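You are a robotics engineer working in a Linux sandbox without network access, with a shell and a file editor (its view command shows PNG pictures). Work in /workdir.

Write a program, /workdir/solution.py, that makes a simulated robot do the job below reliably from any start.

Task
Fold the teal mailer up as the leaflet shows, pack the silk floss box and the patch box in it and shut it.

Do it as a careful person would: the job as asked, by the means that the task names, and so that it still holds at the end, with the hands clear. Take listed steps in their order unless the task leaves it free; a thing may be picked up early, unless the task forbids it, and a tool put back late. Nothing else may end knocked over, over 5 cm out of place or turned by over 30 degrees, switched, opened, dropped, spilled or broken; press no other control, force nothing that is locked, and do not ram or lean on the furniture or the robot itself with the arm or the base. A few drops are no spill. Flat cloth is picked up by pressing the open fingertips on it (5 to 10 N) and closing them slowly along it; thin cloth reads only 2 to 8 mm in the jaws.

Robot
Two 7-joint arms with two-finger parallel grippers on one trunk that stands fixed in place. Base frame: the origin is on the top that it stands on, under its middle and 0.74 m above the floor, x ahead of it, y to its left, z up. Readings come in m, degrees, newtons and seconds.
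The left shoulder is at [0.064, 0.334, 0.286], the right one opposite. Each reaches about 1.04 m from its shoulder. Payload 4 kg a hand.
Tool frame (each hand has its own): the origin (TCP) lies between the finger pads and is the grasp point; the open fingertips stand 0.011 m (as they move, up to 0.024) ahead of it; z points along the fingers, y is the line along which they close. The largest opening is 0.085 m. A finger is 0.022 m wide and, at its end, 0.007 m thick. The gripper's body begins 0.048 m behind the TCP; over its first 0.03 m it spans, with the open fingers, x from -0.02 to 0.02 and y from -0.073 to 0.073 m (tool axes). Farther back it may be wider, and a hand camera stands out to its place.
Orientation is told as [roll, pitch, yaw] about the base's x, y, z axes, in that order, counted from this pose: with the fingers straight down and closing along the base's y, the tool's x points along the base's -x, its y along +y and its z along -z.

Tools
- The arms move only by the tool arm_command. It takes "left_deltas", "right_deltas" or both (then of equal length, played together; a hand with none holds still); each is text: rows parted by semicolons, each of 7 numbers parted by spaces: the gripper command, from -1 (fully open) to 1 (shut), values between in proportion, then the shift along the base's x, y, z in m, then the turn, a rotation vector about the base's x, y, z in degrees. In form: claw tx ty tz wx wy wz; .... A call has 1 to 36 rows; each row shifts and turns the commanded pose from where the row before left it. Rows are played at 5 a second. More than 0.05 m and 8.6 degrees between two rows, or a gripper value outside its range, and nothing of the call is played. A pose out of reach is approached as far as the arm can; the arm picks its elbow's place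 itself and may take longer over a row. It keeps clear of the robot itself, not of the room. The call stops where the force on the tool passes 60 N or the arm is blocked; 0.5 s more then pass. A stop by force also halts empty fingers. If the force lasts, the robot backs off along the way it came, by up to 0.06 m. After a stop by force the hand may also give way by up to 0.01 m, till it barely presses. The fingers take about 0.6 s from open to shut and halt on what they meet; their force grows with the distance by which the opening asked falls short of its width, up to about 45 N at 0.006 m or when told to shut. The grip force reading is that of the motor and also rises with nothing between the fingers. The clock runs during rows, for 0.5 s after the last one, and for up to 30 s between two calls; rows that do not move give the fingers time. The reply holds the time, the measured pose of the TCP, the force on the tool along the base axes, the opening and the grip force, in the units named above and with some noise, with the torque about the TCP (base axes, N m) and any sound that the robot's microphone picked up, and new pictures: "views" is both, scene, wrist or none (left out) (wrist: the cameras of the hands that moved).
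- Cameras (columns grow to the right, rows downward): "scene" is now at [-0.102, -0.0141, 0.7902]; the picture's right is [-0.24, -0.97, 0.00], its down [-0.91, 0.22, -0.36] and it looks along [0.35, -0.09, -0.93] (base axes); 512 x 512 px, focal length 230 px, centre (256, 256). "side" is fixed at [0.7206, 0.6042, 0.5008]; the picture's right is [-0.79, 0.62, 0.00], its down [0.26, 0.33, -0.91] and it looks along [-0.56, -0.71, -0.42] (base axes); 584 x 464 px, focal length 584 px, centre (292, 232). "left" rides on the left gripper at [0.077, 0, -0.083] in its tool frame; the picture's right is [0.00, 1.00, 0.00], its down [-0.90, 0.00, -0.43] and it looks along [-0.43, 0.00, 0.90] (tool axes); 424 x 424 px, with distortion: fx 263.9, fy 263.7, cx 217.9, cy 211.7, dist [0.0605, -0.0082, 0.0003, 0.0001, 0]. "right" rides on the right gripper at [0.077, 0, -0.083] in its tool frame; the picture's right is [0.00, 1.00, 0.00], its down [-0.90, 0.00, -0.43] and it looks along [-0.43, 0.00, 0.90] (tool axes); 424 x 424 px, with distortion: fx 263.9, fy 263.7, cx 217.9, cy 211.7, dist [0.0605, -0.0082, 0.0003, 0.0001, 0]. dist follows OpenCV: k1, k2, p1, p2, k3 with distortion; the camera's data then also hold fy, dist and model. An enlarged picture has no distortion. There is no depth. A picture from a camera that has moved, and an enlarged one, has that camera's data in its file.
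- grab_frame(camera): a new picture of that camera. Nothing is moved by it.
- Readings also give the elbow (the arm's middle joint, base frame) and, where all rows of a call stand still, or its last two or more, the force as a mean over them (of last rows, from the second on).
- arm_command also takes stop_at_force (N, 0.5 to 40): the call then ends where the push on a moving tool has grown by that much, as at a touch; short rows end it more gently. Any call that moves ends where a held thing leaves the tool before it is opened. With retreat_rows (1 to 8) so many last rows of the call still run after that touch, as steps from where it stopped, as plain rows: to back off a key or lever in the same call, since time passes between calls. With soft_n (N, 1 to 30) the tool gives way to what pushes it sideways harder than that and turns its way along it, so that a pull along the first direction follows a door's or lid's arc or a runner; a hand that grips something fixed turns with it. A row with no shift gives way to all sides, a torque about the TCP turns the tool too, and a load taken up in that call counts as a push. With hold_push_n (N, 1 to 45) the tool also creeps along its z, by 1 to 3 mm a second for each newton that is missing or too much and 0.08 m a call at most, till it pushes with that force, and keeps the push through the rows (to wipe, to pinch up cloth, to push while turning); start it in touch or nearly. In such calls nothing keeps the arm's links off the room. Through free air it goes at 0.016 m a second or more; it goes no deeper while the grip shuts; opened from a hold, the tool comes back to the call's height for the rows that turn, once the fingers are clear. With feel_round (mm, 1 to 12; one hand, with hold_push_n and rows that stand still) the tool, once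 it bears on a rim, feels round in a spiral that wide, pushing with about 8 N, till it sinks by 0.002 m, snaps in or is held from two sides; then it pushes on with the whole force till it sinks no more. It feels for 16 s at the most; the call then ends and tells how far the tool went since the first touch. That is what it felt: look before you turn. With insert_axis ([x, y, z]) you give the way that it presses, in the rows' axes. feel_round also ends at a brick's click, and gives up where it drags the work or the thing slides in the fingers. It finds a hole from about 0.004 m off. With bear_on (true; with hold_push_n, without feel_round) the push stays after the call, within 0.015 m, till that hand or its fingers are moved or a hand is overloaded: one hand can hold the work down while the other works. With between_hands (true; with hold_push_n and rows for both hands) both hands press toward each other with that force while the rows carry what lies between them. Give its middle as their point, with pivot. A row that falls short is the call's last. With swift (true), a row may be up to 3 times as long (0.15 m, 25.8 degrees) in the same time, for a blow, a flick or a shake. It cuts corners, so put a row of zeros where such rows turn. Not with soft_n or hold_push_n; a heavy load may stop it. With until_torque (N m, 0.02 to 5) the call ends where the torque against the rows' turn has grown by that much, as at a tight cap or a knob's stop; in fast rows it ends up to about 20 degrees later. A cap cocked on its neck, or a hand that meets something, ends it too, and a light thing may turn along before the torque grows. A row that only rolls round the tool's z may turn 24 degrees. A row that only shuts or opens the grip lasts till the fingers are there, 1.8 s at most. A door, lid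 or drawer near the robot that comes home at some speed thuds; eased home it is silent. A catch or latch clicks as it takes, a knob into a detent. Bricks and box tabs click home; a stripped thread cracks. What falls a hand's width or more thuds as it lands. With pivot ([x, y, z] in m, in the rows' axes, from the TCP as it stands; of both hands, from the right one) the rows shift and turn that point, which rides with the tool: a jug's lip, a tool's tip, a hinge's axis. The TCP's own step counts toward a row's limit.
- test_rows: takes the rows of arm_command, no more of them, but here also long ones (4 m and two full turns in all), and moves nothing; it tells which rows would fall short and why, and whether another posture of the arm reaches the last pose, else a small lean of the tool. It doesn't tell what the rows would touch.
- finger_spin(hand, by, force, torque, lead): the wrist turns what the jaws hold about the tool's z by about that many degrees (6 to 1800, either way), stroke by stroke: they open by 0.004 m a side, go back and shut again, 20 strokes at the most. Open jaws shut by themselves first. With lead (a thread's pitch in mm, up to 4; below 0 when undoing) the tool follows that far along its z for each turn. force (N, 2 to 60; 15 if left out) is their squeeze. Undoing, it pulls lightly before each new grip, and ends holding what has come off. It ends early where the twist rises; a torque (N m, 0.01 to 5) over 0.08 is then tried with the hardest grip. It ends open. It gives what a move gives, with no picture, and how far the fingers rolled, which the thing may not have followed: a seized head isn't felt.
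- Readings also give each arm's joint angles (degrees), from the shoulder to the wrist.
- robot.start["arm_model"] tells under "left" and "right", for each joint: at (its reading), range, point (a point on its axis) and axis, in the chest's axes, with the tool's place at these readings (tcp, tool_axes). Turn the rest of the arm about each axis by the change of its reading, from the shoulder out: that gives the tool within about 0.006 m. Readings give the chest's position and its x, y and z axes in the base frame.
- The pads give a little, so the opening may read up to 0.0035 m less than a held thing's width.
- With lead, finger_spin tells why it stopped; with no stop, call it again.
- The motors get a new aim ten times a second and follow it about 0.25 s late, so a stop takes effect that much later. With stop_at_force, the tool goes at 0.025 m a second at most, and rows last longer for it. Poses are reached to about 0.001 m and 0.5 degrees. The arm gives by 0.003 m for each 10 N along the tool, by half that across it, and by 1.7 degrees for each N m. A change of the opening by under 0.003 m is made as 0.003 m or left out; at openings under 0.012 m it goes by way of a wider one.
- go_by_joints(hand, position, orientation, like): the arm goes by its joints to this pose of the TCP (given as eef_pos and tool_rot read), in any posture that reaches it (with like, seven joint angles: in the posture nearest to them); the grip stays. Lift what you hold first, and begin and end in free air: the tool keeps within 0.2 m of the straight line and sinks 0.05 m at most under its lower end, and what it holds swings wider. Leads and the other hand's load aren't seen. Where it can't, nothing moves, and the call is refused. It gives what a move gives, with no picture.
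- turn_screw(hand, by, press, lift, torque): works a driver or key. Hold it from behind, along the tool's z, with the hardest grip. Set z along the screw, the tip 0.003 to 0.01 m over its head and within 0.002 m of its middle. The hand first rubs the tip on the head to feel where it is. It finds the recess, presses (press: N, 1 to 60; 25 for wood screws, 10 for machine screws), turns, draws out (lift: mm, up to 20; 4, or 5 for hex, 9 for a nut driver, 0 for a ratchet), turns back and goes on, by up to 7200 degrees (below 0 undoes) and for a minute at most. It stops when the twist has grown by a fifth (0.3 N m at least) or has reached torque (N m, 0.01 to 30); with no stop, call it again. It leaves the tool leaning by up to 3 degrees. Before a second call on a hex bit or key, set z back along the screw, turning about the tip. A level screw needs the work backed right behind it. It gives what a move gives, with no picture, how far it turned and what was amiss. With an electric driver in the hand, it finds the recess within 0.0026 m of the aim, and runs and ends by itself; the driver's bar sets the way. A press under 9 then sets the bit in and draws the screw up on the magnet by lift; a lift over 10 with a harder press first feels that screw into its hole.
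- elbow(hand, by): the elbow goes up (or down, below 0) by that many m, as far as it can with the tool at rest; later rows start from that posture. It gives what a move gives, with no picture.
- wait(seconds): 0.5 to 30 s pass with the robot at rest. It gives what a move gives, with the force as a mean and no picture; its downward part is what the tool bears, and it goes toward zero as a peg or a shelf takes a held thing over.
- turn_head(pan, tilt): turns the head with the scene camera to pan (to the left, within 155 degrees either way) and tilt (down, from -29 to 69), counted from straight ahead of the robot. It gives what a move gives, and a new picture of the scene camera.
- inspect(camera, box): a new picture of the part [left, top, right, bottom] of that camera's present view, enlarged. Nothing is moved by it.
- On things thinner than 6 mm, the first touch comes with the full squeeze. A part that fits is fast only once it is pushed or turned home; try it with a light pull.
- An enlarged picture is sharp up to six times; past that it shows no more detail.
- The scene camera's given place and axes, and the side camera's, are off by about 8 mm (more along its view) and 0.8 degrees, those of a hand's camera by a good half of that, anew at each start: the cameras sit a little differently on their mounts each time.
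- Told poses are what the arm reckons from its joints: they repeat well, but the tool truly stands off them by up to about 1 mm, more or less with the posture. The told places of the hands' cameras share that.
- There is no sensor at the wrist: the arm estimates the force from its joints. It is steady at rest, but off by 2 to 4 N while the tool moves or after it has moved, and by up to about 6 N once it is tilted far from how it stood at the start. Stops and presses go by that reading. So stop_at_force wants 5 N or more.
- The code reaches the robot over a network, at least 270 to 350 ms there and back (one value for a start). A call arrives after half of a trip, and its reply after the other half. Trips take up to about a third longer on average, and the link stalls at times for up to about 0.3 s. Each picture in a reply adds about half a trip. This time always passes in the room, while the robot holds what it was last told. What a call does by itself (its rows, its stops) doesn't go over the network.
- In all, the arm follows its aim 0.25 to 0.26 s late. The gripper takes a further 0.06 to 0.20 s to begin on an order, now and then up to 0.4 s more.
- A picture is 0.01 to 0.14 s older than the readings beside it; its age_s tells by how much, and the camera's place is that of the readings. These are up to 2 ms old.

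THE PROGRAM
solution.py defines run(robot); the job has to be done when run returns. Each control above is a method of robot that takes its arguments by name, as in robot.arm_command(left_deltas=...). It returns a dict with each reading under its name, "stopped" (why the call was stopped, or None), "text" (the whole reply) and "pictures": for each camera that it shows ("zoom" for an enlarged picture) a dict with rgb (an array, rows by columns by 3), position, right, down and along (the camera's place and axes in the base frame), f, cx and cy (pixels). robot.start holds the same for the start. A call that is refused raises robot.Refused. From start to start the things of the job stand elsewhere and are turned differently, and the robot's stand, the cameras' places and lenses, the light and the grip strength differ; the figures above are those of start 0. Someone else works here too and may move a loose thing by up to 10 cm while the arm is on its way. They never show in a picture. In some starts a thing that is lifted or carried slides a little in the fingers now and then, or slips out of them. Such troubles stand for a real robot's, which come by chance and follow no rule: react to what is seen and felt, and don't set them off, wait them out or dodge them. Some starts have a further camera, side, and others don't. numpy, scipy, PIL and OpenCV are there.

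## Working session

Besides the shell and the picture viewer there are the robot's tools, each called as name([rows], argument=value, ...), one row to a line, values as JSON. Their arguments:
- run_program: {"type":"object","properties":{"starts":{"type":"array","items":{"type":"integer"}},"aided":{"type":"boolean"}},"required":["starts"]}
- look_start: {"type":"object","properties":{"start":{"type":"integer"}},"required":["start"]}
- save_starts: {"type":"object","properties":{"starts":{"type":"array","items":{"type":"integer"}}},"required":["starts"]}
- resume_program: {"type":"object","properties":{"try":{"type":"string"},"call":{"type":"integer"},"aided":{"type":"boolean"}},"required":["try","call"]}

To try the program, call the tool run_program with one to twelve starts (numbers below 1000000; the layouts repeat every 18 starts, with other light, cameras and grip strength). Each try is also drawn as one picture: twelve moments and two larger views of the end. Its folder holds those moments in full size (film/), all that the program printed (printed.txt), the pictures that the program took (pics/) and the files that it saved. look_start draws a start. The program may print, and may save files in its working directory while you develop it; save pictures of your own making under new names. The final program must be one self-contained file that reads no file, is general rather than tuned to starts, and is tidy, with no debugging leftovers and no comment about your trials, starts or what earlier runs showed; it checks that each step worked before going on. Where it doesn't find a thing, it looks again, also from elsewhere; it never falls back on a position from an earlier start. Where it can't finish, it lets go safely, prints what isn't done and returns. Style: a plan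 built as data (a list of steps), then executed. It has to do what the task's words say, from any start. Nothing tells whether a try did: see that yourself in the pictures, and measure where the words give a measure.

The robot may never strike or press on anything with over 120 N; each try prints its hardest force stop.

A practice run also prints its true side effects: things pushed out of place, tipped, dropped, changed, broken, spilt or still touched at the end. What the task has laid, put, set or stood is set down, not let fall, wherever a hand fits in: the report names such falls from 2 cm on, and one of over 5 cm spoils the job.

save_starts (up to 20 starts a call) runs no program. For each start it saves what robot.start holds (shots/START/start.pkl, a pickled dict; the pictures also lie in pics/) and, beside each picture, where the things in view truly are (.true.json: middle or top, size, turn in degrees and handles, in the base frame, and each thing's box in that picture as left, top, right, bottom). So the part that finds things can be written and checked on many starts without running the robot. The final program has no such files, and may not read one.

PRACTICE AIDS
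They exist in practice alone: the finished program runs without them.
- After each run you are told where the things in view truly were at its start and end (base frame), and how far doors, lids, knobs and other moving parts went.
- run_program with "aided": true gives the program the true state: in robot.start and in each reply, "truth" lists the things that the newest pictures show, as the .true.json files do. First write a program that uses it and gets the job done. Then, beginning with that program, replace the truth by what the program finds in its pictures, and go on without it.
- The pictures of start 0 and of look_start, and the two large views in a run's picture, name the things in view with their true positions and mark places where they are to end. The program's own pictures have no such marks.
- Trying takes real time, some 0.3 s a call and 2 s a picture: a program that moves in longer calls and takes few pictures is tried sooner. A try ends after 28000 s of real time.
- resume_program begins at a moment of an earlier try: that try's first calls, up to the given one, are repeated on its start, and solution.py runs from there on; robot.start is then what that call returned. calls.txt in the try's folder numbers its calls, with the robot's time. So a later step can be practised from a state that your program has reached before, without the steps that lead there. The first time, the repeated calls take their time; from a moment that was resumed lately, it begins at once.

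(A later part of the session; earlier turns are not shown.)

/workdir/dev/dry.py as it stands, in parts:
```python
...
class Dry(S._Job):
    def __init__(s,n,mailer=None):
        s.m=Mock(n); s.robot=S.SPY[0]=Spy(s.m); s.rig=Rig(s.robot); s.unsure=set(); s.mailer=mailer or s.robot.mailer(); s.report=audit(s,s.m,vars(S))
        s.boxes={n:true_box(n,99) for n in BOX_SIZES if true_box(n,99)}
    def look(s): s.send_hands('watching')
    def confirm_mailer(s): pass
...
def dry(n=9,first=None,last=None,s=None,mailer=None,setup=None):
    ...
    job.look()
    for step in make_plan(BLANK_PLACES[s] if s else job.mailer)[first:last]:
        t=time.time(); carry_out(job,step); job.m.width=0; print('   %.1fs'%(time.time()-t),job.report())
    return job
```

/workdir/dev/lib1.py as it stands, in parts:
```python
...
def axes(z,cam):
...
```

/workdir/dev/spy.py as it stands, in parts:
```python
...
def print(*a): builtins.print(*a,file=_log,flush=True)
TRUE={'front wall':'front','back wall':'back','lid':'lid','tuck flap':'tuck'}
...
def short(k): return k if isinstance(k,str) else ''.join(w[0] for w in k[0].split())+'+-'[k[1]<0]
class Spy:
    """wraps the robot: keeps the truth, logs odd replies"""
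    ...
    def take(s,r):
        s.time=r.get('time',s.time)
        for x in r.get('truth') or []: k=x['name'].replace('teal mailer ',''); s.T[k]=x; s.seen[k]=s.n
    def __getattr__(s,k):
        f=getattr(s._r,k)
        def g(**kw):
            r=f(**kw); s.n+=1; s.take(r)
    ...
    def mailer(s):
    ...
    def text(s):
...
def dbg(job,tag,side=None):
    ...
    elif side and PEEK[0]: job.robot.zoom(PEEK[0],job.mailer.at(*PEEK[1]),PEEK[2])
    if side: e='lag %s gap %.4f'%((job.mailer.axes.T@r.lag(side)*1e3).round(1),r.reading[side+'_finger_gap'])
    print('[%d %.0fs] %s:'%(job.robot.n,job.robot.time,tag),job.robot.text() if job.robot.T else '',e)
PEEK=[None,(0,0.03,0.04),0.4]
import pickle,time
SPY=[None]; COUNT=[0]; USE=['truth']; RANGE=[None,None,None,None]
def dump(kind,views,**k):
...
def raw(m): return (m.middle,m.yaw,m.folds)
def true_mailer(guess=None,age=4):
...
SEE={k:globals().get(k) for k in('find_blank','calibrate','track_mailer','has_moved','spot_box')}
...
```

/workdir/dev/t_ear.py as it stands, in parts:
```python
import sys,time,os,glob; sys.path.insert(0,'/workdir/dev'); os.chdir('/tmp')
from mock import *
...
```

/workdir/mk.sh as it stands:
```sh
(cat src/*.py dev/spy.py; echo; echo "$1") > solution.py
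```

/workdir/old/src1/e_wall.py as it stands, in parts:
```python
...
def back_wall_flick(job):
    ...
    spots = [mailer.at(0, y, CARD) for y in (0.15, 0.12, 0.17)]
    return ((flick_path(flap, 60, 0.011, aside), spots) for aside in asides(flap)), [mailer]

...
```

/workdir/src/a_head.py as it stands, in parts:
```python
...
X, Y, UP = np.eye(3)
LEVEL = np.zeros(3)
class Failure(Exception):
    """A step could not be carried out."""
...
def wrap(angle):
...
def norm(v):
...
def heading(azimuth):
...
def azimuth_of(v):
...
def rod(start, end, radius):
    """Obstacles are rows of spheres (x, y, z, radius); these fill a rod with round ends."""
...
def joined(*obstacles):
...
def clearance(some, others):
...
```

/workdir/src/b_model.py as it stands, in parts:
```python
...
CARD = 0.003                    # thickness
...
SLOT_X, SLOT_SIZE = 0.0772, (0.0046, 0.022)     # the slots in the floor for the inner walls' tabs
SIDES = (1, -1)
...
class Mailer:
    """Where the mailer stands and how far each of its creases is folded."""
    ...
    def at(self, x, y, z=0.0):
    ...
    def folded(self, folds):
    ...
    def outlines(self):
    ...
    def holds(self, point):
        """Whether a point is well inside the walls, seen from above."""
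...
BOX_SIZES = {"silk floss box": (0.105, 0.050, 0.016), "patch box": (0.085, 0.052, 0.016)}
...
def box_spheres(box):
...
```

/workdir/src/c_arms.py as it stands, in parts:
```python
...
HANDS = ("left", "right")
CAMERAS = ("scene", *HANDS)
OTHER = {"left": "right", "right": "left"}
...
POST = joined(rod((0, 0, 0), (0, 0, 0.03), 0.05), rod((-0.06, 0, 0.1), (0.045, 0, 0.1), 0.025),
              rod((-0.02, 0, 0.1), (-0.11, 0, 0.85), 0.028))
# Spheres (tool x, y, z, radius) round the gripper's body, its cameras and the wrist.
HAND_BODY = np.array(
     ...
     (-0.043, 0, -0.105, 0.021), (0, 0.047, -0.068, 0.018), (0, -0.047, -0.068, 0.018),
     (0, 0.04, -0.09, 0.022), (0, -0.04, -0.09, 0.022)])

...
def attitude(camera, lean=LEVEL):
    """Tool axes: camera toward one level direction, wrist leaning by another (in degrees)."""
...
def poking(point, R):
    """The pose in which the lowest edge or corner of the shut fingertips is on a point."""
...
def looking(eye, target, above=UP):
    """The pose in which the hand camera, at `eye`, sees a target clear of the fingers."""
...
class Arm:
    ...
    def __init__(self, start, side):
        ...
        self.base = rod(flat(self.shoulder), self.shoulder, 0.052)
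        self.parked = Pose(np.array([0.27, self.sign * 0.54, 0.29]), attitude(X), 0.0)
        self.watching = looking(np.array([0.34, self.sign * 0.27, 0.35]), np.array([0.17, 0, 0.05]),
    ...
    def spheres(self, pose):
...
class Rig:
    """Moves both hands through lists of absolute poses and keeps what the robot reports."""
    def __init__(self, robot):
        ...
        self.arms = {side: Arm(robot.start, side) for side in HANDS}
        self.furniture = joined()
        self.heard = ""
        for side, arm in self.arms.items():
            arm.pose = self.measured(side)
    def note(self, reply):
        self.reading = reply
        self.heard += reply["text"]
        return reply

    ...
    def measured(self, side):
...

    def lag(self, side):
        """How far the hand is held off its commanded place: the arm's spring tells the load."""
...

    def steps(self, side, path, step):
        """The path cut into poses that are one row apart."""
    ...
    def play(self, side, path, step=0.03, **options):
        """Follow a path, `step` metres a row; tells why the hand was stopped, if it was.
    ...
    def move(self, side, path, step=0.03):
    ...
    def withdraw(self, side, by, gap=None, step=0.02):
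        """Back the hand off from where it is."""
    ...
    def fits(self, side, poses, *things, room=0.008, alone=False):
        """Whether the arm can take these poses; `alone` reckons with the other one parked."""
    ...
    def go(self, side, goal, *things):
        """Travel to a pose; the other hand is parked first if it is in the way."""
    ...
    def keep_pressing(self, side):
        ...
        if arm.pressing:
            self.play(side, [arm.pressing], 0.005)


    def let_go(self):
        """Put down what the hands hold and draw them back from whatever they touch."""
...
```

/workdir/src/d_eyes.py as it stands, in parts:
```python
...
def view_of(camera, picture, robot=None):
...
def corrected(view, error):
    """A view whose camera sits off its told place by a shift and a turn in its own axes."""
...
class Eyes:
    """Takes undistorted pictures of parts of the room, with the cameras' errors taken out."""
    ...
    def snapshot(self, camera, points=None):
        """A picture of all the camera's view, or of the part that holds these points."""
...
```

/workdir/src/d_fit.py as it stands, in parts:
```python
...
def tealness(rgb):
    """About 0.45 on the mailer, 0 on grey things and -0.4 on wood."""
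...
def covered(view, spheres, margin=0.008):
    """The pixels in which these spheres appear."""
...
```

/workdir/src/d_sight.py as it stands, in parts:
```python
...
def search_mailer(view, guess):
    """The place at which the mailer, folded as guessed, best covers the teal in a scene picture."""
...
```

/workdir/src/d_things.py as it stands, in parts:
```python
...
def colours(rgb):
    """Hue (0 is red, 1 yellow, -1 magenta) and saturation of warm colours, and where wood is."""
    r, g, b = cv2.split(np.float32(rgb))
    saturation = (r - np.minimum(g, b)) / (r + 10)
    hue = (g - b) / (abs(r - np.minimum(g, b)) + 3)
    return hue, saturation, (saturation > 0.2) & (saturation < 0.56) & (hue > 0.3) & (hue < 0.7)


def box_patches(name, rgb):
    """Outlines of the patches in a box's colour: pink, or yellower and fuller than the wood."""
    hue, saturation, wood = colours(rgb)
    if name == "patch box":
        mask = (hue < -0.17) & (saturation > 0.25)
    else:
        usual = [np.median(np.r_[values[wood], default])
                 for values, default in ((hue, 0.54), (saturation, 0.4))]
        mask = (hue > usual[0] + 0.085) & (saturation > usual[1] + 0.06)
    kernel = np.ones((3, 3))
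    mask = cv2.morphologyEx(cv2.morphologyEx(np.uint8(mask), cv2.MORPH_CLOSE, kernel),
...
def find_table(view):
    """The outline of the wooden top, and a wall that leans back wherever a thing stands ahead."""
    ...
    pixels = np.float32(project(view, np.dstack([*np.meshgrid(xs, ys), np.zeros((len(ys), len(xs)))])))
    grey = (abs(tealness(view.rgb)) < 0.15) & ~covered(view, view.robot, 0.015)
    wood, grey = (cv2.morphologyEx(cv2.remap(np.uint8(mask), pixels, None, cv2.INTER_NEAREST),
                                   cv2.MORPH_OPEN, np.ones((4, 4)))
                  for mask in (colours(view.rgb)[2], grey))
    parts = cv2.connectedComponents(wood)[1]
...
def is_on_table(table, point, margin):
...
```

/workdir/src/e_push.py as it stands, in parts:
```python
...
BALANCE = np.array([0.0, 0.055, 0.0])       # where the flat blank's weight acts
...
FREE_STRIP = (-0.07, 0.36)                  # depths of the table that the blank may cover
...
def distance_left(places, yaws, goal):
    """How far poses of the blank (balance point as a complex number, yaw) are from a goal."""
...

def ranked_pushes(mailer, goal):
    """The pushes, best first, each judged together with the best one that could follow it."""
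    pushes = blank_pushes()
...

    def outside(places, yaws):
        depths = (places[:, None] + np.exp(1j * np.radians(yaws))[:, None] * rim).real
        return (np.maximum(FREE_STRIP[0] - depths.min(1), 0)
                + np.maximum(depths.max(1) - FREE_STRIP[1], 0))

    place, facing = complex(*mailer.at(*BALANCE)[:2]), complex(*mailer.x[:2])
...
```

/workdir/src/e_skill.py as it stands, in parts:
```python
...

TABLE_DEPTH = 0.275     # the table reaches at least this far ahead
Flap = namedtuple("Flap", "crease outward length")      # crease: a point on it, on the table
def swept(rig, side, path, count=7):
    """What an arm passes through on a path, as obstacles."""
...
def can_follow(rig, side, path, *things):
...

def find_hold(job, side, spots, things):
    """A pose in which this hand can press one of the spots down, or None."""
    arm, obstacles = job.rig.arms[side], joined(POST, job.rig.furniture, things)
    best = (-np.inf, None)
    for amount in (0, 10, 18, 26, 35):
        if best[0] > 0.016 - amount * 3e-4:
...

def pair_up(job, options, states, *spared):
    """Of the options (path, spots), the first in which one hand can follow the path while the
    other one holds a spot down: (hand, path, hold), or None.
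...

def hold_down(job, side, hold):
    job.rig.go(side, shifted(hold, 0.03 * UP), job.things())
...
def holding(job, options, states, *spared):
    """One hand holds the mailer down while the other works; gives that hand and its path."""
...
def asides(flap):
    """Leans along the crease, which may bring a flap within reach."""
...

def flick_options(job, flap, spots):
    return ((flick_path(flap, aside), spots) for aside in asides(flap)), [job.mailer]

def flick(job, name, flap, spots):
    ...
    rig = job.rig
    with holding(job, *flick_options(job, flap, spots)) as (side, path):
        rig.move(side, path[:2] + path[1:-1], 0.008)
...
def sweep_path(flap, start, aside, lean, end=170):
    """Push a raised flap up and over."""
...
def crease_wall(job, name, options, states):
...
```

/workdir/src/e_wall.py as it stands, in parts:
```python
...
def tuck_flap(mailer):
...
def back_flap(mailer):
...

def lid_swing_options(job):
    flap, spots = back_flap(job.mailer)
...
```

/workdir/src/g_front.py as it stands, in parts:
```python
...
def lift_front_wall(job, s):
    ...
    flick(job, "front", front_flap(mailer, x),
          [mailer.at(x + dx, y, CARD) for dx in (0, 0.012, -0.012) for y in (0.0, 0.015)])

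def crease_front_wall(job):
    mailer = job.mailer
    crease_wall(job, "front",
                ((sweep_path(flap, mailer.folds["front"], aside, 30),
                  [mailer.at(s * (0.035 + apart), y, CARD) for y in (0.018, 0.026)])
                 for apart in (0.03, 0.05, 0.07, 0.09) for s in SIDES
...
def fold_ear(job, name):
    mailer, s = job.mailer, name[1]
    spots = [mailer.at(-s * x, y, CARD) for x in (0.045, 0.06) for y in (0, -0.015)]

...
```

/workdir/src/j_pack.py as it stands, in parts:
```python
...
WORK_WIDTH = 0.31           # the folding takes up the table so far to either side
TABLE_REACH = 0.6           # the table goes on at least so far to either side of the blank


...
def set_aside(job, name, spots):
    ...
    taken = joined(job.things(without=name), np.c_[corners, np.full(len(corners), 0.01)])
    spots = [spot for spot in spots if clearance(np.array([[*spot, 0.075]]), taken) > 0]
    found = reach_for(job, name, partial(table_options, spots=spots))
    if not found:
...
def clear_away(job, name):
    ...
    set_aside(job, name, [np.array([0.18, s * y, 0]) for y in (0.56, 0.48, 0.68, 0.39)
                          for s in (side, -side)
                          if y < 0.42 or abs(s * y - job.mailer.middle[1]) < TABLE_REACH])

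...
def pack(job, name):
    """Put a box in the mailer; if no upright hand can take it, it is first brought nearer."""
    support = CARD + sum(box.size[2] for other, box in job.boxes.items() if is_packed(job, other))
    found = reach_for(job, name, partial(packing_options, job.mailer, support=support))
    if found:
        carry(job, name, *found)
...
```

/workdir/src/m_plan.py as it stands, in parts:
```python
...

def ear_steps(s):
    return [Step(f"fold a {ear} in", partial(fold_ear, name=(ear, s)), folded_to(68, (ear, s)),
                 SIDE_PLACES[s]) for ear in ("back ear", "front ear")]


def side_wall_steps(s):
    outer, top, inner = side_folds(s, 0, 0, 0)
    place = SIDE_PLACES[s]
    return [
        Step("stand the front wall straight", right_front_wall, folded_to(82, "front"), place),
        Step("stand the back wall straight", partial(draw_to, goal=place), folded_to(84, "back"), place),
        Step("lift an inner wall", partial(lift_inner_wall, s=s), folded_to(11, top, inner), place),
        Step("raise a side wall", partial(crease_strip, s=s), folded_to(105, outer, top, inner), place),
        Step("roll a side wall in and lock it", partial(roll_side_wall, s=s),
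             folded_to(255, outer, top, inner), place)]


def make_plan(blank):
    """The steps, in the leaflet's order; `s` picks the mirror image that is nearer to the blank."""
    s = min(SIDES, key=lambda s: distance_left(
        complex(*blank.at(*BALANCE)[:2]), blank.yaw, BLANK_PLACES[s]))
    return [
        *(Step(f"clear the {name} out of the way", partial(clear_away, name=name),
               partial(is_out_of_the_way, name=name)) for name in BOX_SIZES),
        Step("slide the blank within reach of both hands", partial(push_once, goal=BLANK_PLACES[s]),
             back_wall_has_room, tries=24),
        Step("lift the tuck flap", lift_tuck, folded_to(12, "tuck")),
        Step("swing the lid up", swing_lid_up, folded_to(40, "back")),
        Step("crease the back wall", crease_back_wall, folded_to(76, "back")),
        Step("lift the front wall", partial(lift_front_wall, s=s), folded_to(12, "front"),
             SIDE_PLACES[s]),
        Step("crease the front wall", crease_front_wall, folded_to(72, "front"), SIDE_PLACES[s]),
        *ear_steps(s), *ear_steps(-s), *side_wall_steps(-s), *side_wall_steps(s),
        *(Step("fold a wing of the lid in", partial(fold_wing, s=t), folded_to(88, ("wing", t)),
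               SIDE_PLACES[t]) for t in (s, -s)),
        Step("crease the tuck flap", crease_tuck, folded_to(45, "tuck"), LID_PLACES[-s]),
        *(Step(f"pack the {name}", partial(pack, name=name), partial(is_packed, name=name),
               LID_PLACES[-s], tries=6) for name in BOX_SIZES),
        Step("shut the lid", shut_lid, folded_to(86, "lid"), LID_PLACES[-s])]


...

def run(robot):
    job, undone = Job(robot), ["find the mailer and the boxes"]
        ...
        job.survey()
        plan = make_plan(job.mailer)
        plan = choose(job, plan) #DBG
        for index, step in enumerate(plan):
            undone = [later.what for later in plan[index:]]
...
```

View /workdir/v/a.png

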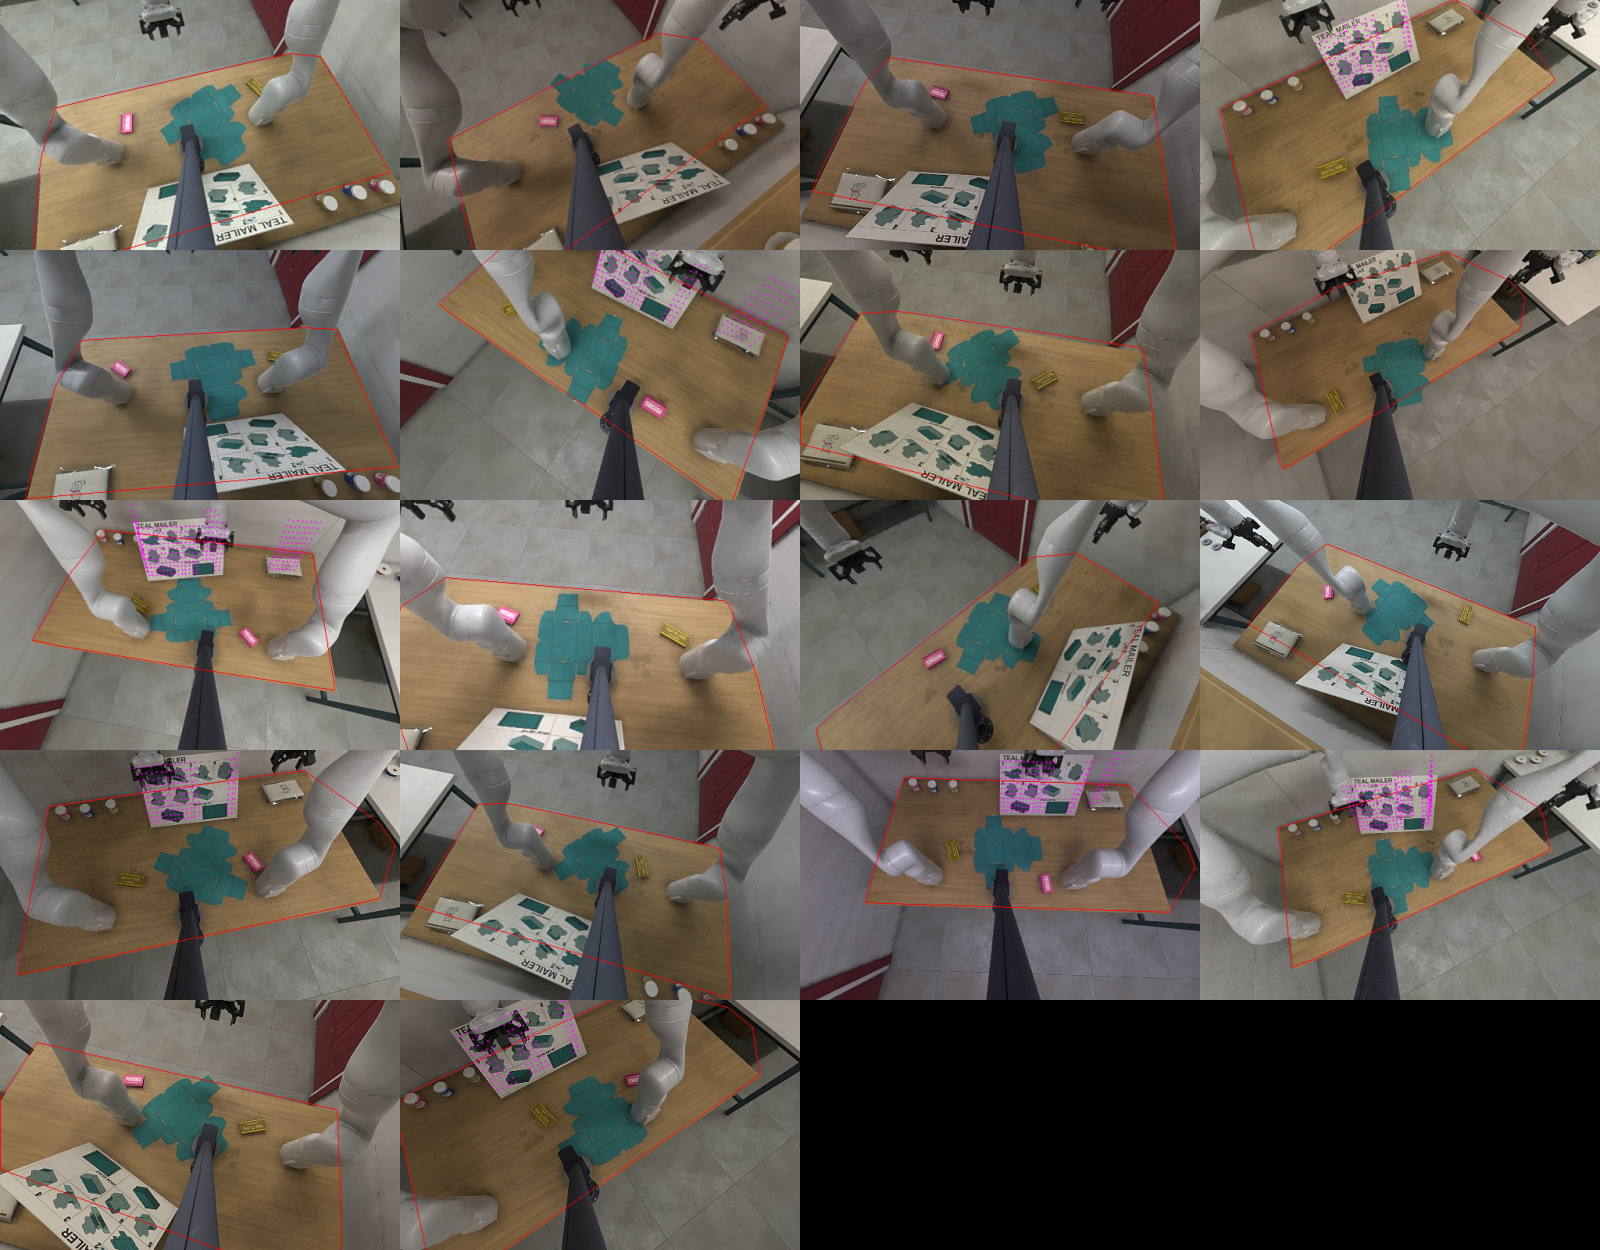

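```bash
cd /workdir && python3 - <<'EOF'
def sub(p,*pairs):
    s=open(p).read()
    for a,b in zip(pairs[::2],pairs[1::2]):
        assert a in s,(p,a)
        s=s.replace(a,b)
    open(p,'w').write(s)
open('dev/ed.py','w').write('''def sub(p,*pairs):
    s=open(p).read()
    for a,b in zip(pairs[::2],pairs[1::2]):
        assert a in s,(p,a)
        s=s.replace(a,b)
    open(p,'w').write(s)
def between(p,a,b,new):
    s=open(p).read(); i=s.index(a); j=s.index(b,i) if b else len(s)
    open(p,'w').write(s[:i]+new+s[j:])
''')
sub('src/d_things.py','''    """Hue (0 is red, 1 yellow, -1 magenta) and saturation of warm colours, and where wood is."""
    r, g, b = cv2.split(np.float32(rgb))
    saturation = (r - np.minimum(g, b)) / (r + 10)
    hue = (g - b) / (abs(r - np.minimum(g, b)) + 3)
    return hue, saturation, (saturation > 0.2) & (saturation < 0.56) & (hue > 0.3) & (hue < 0.7)
''','''    """Hue (0 is red, 1 yellow), saturation and brightness, counted from those of the table's wood."""
    r, g, b = cv2.split(np.float32(rgb))
    fullness = r - np.minimum(g, b)
    hue, saturation = (g - b) / (abs(fullness) + 3), fullness / (r + 10)
    wood = (saturation > 0.27) & (saturation < 0.56) & (hue > 0.3) & (hue < 0.67)
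    return [values - np.median(np.r_[values[wood], usual])
            for values, usual in ((hue, 0.54), (saturation, 0.4), (np.log(r + 5), 5))]
''','''    hue, saturation, wood = colours(rgb)
    if name == "patch box":
        mask = (hue < -0.17) & (saturation > 0.25)
    else:
        usual = [np.median(np.r_[values[wood], default])
                 for values, default in ((hue, 0.54), (saturation, 0.4))]
        mask = (hue > usual[0] + 0.085) & (saturation > usual[1] + 0.06)
''','''    hue, saturation, _ = colours(rgb)
    mask = ((hue < -0.7) & (saturation > -0.15) if name == "patch box"
            else (hue > 0.085) & (saturation > 0.06))
''','''    grey = (abs(tealness(view.rgb)) < 0.15) & ~covered(view, view.robot, 0.015)
''','''    hue, saturation, brightness = colours(view.rgb)
    wood = (abs(hue) < 0.13) & (abs(saturation) < 0.11) & (brightness > -0.5)
    grey = (saturation < -0.17) & (tealness(view.rgb) < 0.15) & ~covered(view, view.robot, 0.015)
''','''for mask in (colours(view.rgb)[2], grey))''','for mask in (wood, grey))')
sub('src/c_arms.py','''# Spheres (tool x''','''# The cameras look down, so the arms keep out of the upper space farther ahead.
UNSEEN = rod((0.62, -1, 0.56), (0.62, 1, 0.56), 0.12)
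# Spheres (tool x''',
'''(0, 0.04, -0.09, 0.022), (0, -0.04, -0.09, 0.022)])''','''(0, 0.04, -0.09, 0.022), (0, -0.04, -0.09, 0.022), (0, 0.033, -0.047, 0.016),
     (0, -0.033, -0.047, 0.016)])''',
'self.sign * 0.54, 0.29]','self.sign * 0.54, 0.31]',
'''        self.furniture = joined()
        self.heard = ""
''','''        self.furniture = UNSEEN
''','''        self.heard += reply["text"]
''','','''self.play(side, [arm.pressing], 0.005)


''','''self.play(side, [arm.pressing], 0.005)

''')
sub('src/e_skill.py','''    best = (-np.inf, None)
    for amount in''','''    slots = np.array([job.mailer.at(s * SLOT_X, y, CARD) for s in SIDES for y in (-0.006, 0.006)])
    spots = [spot for spot in spots if norm(slots - spot).min() > 0.0205]       # fingers stick in them
    best = (-np.inf, None)
    for amount in''')
sub('src/g_front.py','''          [mailer.at(x + dx, y, CARD) for dx in (0, 0.012, -0.012) for y in (0.0, 0.015)])''',
'''          [mailer.at(s * along, y, CARD) for along, y in (
              (0.055, 0), (0.055, 0.015), (0.07, 0.028), (0.1, 0), (0.1, 0.015))])''',
'for y in (0.018, 0.026)])','for y in (0.02, 0.028)])','for x in (0.045, 0.06) for y in (0, -0.015)]','for x in (0.04, 0.055) for y in (0, -0.015)]')
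sub('src/j_pack.py','''TABLE_REACH = 0.6           # the table goes on at least so far to either side of the blank
''','',
'''    spots = [spot for spot in spots if clearance(np.array([[*spot, 0.075]]), taken) > 0]
''','''    spots = [spot for spot in spots if is_on_table(job.table, spot, 0.07)
             and clearance(np.array([[*spot, 0.075]]), taken) > 0]
''','''                          for s in (side, -side)
                          if y < 0.42 or abs(s * y - job.mailer.middle[1]) < TABLE_REACH])''','''                          for s in (side, -side)])''',
'''    mailer = job.mailer
    offset = mailer.axes.T @ (job.boxes[name].middle - mailer.middle)
    return abs(offset[0]) < 0.03 and abs(offset[1]) < 0.025
''','''    return name in job.packed
''','''    support = CARD + sum(box.size[2] for other, box in job.boxes.items() if is_packed(job, other))
    found = reach_for(job, name, partial(packing_options, job.mailer, support=support))
''','''    found = reach_for(job, name, partial(packing_options, job.mailer, support=job.fill_level()))
''')
sub('src/e_push.py','def ranked_pushes(mailer, goal):','def ranked_pushes(mailer, goal, furniture):',
'''    def outside(places, yaws):
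        depths = (places[:, None] + np.exp(1j * np.radians(yaws))[:, None] * rim).real
        return (np.maximum(FREE_STRIP[0] - depths.min(1), 0)
                + np.maximum(depths.max(1) - FREE_STRIP[1], 0))
''','''    feet, ys = furniture[furniture[:, 2] < 0.01], np.arange(-1, 1, 0.02)
    limits = [(feet[abs(feet[:, 1] - y) < 0.04, 0] - 0.045).min(initial=FREE_STRIP[1]) for y in ys]

    def outside(places, yaws):
        spots = places[:, None] + np.exp(1j * np.radians(yaws))[:, None] * rim
        return (np.maximum(FREE_STRIP[0] - spots.real.min(1), 0)
                + np.maximum((spots.real - np.interp(spots.imag, ys, limits)).max(1), 0))
''','ranked_pushes(mailer, goal):\n        make','ranked_pushes(mailer, goal, rig.furniture):\n        make')
EOF
cat > src/l_job.py <<'EOF'
# ---------------------------------------------------------------- keeping track of the work

class Job:
    """The robot, and what it knows of the table, the mailer and the boxes."""

    def __init__(self, robot):
        self.rig = Rig(robot)
        self.eyes = Eyes(self.rig)
        self.table, self.mailer, self.boxes = None, None, {}
        self.unsure = set()         # boxes that were handled since they were last seen
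        self.packed = set()         # boxes that were last seen in the mailer

    def things(self, without=None):
        return joined(*([self.mailer.spheres()] if self.mailer else []),
                      *(box_spheres(box) for name, box in self.boxes.items() if name != without))

    def fill_level(self, without=None):
        return CARD + sum(BOX_SIZES[name][2] for name in self.packed - {without})

    def expect(self, folds):
        self.mailer = self.mailer.folded(folds)

    def send_hands(self, where):
        for side in sorted(HANDS, key=lambda side: -self.rig.arms[side].pose.p[2]):
            self.rig.go(side, getattr(self.rig.arms[side], where), self.things())

    def mailer_views(self, cameras=CAMERAS):
        corners = np.vstack(list(self.mailer.outlines().values()))
        around = np.vstack([corners + 0.03 * way for way in (X, -X, Y, -Y, UP)])
        return [self.eyes.snapshot(camera, around) for camera in cameras]

    def search_views(self):
        """Ever more pictures of the table, from ever more places."""
        yield [self.eyes.snapshot(camera) for camera in CAMERAS]
        for where in ("parked", "watching"):
            self.send_hands(where)
            yield [self.eyes.snapshot(camera) for camera in CAMERAS]
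        for side, arm in self.rig.arms.items():
            for x, y in ((0.3, 0.55), (0.12, 0.7)):
                eye = np.array([x, arm.sign * y, 0.36])
                self.rig.go(side, looking(eye, [0.13, arm.sign * 0.45, 0], X), self.things())
                yield [self.eyes.snapshot(side)]

    def find_blank(self):
        for views in itertools.islice(self.search_views(), 3):
            self.mailer = find_place(views[:1], search_mailer(views[0], Mailer(0.15 * X, 0)))
            if self.mailer:
                return views
        raise Failure("the mailer is nowhere to be seen")

    def calibration_views(self):
        """The blank, seen by each hand from two sides with the camera turned far round."""
        rig, views, target = self.rig, [], self.mailer.at(*BALANCE)
        for side, arm in rig.arms.items():
            for x, y, z, roll in ((0.30, -0.12, 0.34, -110), (0.24, 0.04, 0.38, 110)):
                eye = np.array([x, 0.7 * target[1] + arm.sign * y, z])
                poses = (looking(eye, target, heading(arm.sign * (45 + share * roll)))
                         for share in (1, 0.8, 0.6, 0.4))
                for pose in poses:
                    if rig.fits(side, [pose], room=0.03, alone=True):
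                        rig.go(side, pose, self.things())
                        views += self.mailer_views([side])
                        break
            rig.go(side, arm.watching, self.things())
        return views + self.mailer_views()

    def survey(self):
        """Find table, blank and boxes, and learn from the blank how the cameras truly sit."""
        for side, arm in self.rig.arms.items():
            x, y, z = arm.pose.p
            self.rig.move(side, [arm.pose._replace(p=np.array([min(x, 0.32), y, max(z, 0.33)]))])
        self.send_hands("parked")
        overviews = self.find_blank()
        self.note_table(overviews[0])
        self.mailer, self.eyes.errors = calibrate(self.calibration_views(), self.mailer)
        overviews = [corrected(view, self.eyes.errors[view.camera]) for view in overviews]
        self.note_table(overviews[0])
        for name in BOX_SIZES:
            self.find_box(name, overviews)

    def note_table(self, view):
        self.table = find_table(view)
        self.rig.furniture = joined(UNSEEN, self.table.furniture)

    def seek_mailer(self):
        """Look over the whole table for a mailer that is not where it was expected."""
        view = self.eyes.snapshot("scene")
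        guess = search_mailer(view, self.mailer)
        self.mailer = find_place([view], guess, self.boxes.values()) or self.mailer

    def look(self):
        """Bring the hands away and see where the mailer stands and how it is folded."""
        for _ in range(4):
            self.send_hands("watching")
            views, guess = self.mailer_views(), self.mailer
            self.mailer = track_mailer(views, guess, self.boxes.values()) or guess
            if self.mailer is guess:
                self.seek_mailer()
            elif self.mailer.is_at(guess, 0.07):
                break
        else:
            raise Failure("the mailer is not to be seen standing on the table")
        for name in sorted(self.unsure):
            self.find_box(name, views)

    def confirm_mailer(self):
        """Just before it is touched, see that the mailer still is where the hands expect it."""
        aside = max(HANDS, key=lambda side: norm(self.rig.arms[side].pose.p - self.mailer.middle))
        seen = find_place(self.mailer_views(["scene", aside]), self.mailer, self.boxes.values())
        if not (seen and seen.is_at(self.mailer, 0.007)):
            self.seek_mailer()
            raise Failure("the mailer has been moved")

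    def find_box(self, name, views):
        for views in itertools.chain([views], self.search_views()):
            box = spot_box(name, views, self.mailer, self.fill_level(without=name))
            if box:
                self.boxes[name] = box
                self.unsure.discard(name)
                self.packed.discard(name)
                if self.mailer.holds(box.middle):
                    self.packed.add(name)
                return
        raise Failure(f"the {name} is nowhere to be seen")

    def look_closely(self, name, side):
        self.unsure.add(name)
        self.find_box(name, [self.eyes.snapshot(side)])


EOF
python3 - <<'EOF'
import sys; sys.path.insert(0,'/workdir/dev')
from ed import *
between('src/m_plan.py','def ear_steps','def run(','''def ear_steps(s):
    return [Step(f"fold a {ear} in", partial(fold_ear, name=(ear, s)), folded_to(75, (ear, s)),
                 SIDE_PLACES[s]) for ear in ("back ear", "front ear")]


def side_wall_steps(s):
    """An ear that was pushed out again would jam the side wall, so the ears come first."""
    outer, top, inner = side_folds(s, 0, 0, 0)
    place = SIDE_PLACES[s]
    return [
        *ear_steps(s),
        Step("stand the front wall straight", right_front_wall, folded_to(82, "front"), place),
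        Step("stand the back wall straight", partial(draw_to, goal=place), folded_to(84, "back"), place),
        Step("lift an inner wall", partial(lift_inner_wall, s=s), folded_to(11, top, inner), place),
        Step("raise a side wall", partial(crease_strip, s=s), folded_to(105, outer, top, inner), place),
        Step("roll a side wall in and lock it", partial(roll_side_wall, s=s),
             folded_to(255, outer, top, inner), place)]


def choose_side(job):
    """The work can be done in two mirror images; take the one that has room and is nearer."""
    blank = job.mailer
    return min(SIDES, key=lambda s: (
        not back_wall_has_room(job, BLANK_PLACES[s]),
        distance_left(complex(*blank.at(*BALANCE)[:2]), blank.yaw, BLANK_PLACES[s])))


def make_plan(s):
    """The steps, in the leaflet's order."""
    return [
        *(Step(f"clear the {name} out of the way", partial(clear_away, name=name),
               partial(is_out_of_the_way, name=name)) for name in BOX_SIZES),
        Step("slide the blank within reach of both hands", partial(push_once, goal=BLANK_PLACES[s]),
             lambda job: back_wall_has_room(job, job.mailer), tries=24),
        Step("lift the tuck flap", lift_tuck, folded_to(12, "tuck")),
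        Step("swing the lid up", swing_lid_up, folded_to(40, "back")),
        Step("crease the back wall", crease_back_wall, folded_to(76, "back")),
        Step("lift the front wall", partial(lift_front_wall, s=s), folded_to(12, "front"),
             SIDE_PLACES[s]),
        Step("crease the front wall", crease_front_wall, folded_to(72, "front"), SIDE_PLACES[s]),
        *ear_steps(s), *ear_steps(-s), *side_wall_steps(-s), *side_wall_steps(s),
        *(Step("fold a wing of the lid in", partial(fold_wing, s=t), folded_to(88, ("wing", t)),
               SIDE_PLACES[t]) for t in (s, -s)),
        Step("crease the tuck flap", crease_tuck, folded_to(45, "tuck"), LID_PLACES[-s]),
        *(Step(f"pack the {name}", partial(pack, name=name), partial(is_packed, name=name),
               LID_PLACES[-s], tries=6) for name in BOX_SIZES),
        Step("shut the lid", shut_lid, folded_to(86, "lid"), LID_PLACES[-s])]


def carry_out(job, step):
    """Try a step till it is done; after a failed try the mailer is placed more exactly."""
    for attempt in range(step.tries):
        if step.is_done(job):
            return
        print('==',step.what,job.robot.n) #DBG
        try:
            for slack in (0.008 if attempt else 0.016, 0.016, 0.016):
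                if step.place and not job.mailer.is_at(step.place, slack):
                    draw_to(job, step.place)
                    job.look()
            step.action(job)
        except (Failure, job.rig.robot.Refused) as trouble:
            print(f"trouble with the step '{step.what}': {trouble}")
            job.rig.let_go()
        job.look()
        dbg(job,'done') #DBG
    if not step.is_done(job):
        raise Failure(f"it did not work in {step.tries} tries")


''')
sub('src/m_plan.py','''        plan = make_plan(job.mailer)
        plan = choose(job, plan) #DBG
''','''        plan = make_plan(choose_side(job))
        plan = choose(job, plan) #DBG
''')
between('src/e_wall.py','def lid_swing_options',None,'''def lid_swing_options(mailer):
    flap, spots = back_flap(mailer)
    return (((lid_swing_path(mailer, flap, aside), spots) for aside in asides(flap)),
            back_wall_states(mailer))


def swing_lid_up(job):
    with holding(job, *lid_swing_options(job.mailer)) as (side, path):
        job.rig.move(side, path, 0.025)
        dbg(job,'peak',side) #DBG
        job.rig.move(side, path[-2:7:-1], 0.04)
        job.rig.withdraw(side, 0.02 * job.mailer.y + 0.04 * UP)
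        job.expect({"back": 61})


def back_sweep_options(mailer, start):
    flap, spots = back_flap(mailer)
    return (((sweep_path(flap, start, aside, 35), spots) for aside in asides(flap)),
            back_wall_states(mailer))


def crease_back_wall(job):
    crease_wall(job, "back", *back_sweep_options(job.mailer, job.mailer.folds["back"] - 5))


def back_wall_has_room(job, blank):
    """Whether the lid can swing up where this blank lies, and both hands can do their parts."""
    rig = job.rig
    fixed = joined(POST, rig.furniture, *(arm.base for arm in rig.arms.values()))
    swing = joined(*(blank.folded({"back": angle}).spheres() for angle in range(10, 151, 10)))
    return (clearance(swing, fixed) > 0.004
            and max(outline[:, 0].max() for outline in blank.outlines().values()) < 0.38
            and all(pair_up(rig, *options) for options in (
                flick_options(blank, *tuck_flap(blank)), lid_swing_options(blank),
                back_sweep_options(blank, 55))))


''')
between('src/e_skill.py','def find_hold','def hold_down','''def find_hold(rig, side, spots, mailer, things):
    """A pose in which this hand can press one of the spots down, or None.

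    It keeps off the slots in the floor, as a fingertip would stick in them."""
    slots = np.array([mailer.at(s * SLOT_X, y, CARD) for s in SIDES for y in (-0.006, 0.006)])
    spots = [spot for spot in spots if norm(slots - spot).min() > 0.0205 and spot[0] < TABLE_DEPTH]
    arm, obstacles = rig.arms[side], joined(POST, rig.furniture, things)
    best = (-np.inf, None)
    for amount in (0, 10, 18, 26, 35):
        if best[0] > 0.016 - amount * 3e-4:
            break
        azimuths = np.linspace(0, 360, 1 + int(amount * 0.7), endpoint=False)
        for azimuth, spot, camera in itertools.product(azimuths, spots, (90, -90, 0, 180)):
            pose = poking(spot, attitude(heading(mailer.yaw + camera), amount * heading(azimuth)))
            if arm.slack(pose) > 4:
                room = min(arm.room(pose, obstacles), 0.016)
                if room > 0.002:
                    best = max(best, (room - amount * 3e-4, pose), key=lambda entry: entry[0])
    return best[1]


def pair_up(rig, options, states, *spared):
    """Of the options (path, spots), the first in which one hand can follow the path while the
    other one holds a spot down: (hand, path, hold), or None.

    The holding hand keeps off the mailer in all its states, the working one off what is spared."""
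    panels = joined(*(state.spheres() for state in states))
    for path, spots in options:
        for side in sorted(HANDS, key=lambda side: -rig.arms[side].sign * (path[0].p - spots[0])[1]):
            if can_follow(rig, side, path, *spared):
                things = joined(panels[panels[:, 2] > spots[0][2] + 0.002], swept(rig, side, path))
                hold = find_hold(rig, OTHER[side], spots, states[0], things)
                if hold:
                    return side, path, hold
    return None


''')
sub('src/e_skill.py','pair_up(job, options, states, *spared)\n    if not','pair_up(rig, options, states, *spared)\n    if not','TABLE_DEPTH = 0.275 ','TABLE_DEPTH = 0.27  ',
'def flick_options(job, flap, spots):','def flick_options(mailer, flap, spots):','asides(flap)), [job.mailer]','asides(flap)), [mailer]','flick_options(job, flap, spots)) as','flick_options(job.mailer, flap, spots)) as')
between('dev/spy.py','SEE={','BOXED=','''SEE={k:globals().get(k) for k in('find_place','calibrate','track_mailer','spot_box')}
def diff(m):
    s=SPY[0]
    if 'teal mailer' not in s.T: return ''
    t=s.mailer(); return 'err %s %.1f %s'%(((m.middle-t.middle)[:2]*1e3).round(1),wrap(m.yaw-t.yaw),' '.join('%s%+.0f'%(short(v),m.folds[v]-t.folds[v]) for k,v in TRUE.items() if k in s.T and s.seen[k]>s.n-4 and abs(m.folds[v]-t.folds[v])>5.5))
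def seen_text(m): return ' '.join('%s=%.0f'%(short(k),v) for k,v in m.folds.items() if abs(v)>4)+' | %s %.0f'%(m.middle[:2].round(3),m.yaw)
def calibrate(views,m):
    dump('cal',views,guess=raw(m)); m,err=SEE['calibrate'](views,m); print('cal',len(views),diff(m),*[np.r_[(e[:3]*1000).round(1),e[3:].round(2)] for e in err.values()]); pickle.dump(err,open('err.pkl','wb')); return m,err
def track_mailer(views,g,boxes):
    dump('track',views,guess=raw(g),boxes=[tuple(b) for b in boxes]); m=SEE['track_mailer'](views,g,boxes)
    if not m: print('LOST',COUNT[0]-1)
    return m
def find_place(views,g,boxes=()):
    m=SEE['find_place'](views,g,boxes)
    if not (m and m.is_at(g,0.004)): dump('place',views,guess=raw(g),boxes=[tuple(b) for b in boxes]); print('PLACE',COUNT[0]-1,g.middle[:2],round(g.yaw),m and (m.middle[:2],round(m.yaw),diff(m)))
    return m
def spot_box(name,views,m,support):
    dump('box',views,name=name,guess=raw(m),support=support); b=SEE['spot_box'](name,views,m,support); t=SPY[0].T.get(name)
    print('   box',COUNT[0]-1,name[0],len(views),b and (b.middle.round(3),t and (((b.middle-t['centre'])*1e3).round(1),round(wrap(2*(azimuth_of(b.axes[:,0])-t['yaw']))/2,1),t['tilt'])))
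    return b
_Job=Job
class Job(_Job):
    def __init__(s,robot):
        s.robot=SPY[0]=Spy(robot); _Job.__init__(s,s.robot)
    def survey(s):
        if RANGE[0] is None: _Job.survey(s); pickle.dump(tuple(s.table),open('table.pkl','wb')); return dbg(s,'surveyed')
        s.eyes.errors.update(RANGE[4]); s.mailer=true_mailer(Mailer(LEVEL,0,RANGE[3]),99); s.look(); s.note_table(s.eyes.snapshot('scene'))
        for n in BOX_SIZES: s.find_box(n,[s.eyes.snapshot('scene')])
def choose(job,plan):
    if RANGE[2]: plan=make_plan(RANGE[2])
    return plan[RANGE[0]:RANGE[1]]
''')
sub('dev/spy.py','RANGE=[None,None,None,None]','RANGE=[None,None,None,None,{}]',
"""    print('[%d %.0fs] %s:'%(job.robot.n,job.robot.time,tag),job.robot.text() if job.robot.T else '',e)""",
"""    print('[%d %.0fs] %s:'%(job.robot.n,job.robot.time,tag),(job.robot.text() if job.robot.T else '') if side else seen_text(job.mailer)+' '+diff(job.mailer),e)""",
"k=x['name'].replace('teal mailer ',''); s.T[k]=x; s.seen[k]=s.n","""
            k=x['name'].replace('teal mailer ','')
            if k=='mailer leaflet' and k in s.T and norm(np.subtract(x['centre'],s.T[k]['centre']))>0.002: print('LEAFLET MOVED',s.n,x['centre'])
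            s.T[k]=x; s.seen[k]=s.n""",
"lag %s gap %.4f'%((job.mailer.axes.T@r.lag(side)*1e3)","lag %s gap %.4f'%((job.mailer.axes.T@(r.measured(side).p-r.arms[side].pose.p)*1e3)")
between('src/c_arms.py','    def lag(','    def steps','')
sub('dev/dry.py',"s.unsure=set();","s.unsure=set(); s.packed=set(); s.note_table(view_of('scene',s.m.start['pictures']['scene'],joined(POST[POST[:,2]<0.5],*(a.spheres(a.pose) for a in s.rig.arms.values()))));",
"    def look(s): s.send_hands('watching')","    def look(s): s.send_hands('watching'); s.packed={n for n,b in s.boxes.items() if s.mailer.holds(b.middle) and s.mailer.folds['tuck']>40}",
"make_plan(BLANK_PLACES[s] if s else job.mailer)","make_plan(s or choose_side(job))")
EOF
sh mk.sh "" && python3 dev/a.py 2>&1 | sed 's/array//g; s/np.float..//g' | cut -c40- | head -30
```

```text
 ] blank (([-0.009,  0.004]), 1) s (([-0.007,  0.004]), 5) p (([-0.015, -0.001]), 0) 1.4s

<module>
search_mailer(v,Mailer(0.15*X,0)); b=find_place([v],b); tm=T['teal mailer']
                                     ~~~~~~~~~~^^^^^^^
8, in find_place
mp('place',views,guess=raw(g),boxes=[tuple(b) for b in boxes]); print('PLACE',COUNT[0]-1,g.middle[:2],round(g.yaw),m and (m.middle[:2],round(m.yaw),diff(m)))
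~~^^^^^^^^^^^^^^^^^^^^^^^^^^^^^^^^^^^^^^^^^^^^^^^^^^^^^^^^^^^^
6, in dump
uple(v._replace(rgb=cv2.imencode('.png',v.rgb)[1])) for v in views],T=dict(SPY[0].T),seen={n:SPY[0].n-v for n,v in SPY[0].seen.items()},n=SPY[0].n,**k),open('d%03d_%s.pkl'%(COUNT[0],kind),'wb')); COUNT[0]+=1
                                                                           ^^^^^^^^
o attribute 'T'
```

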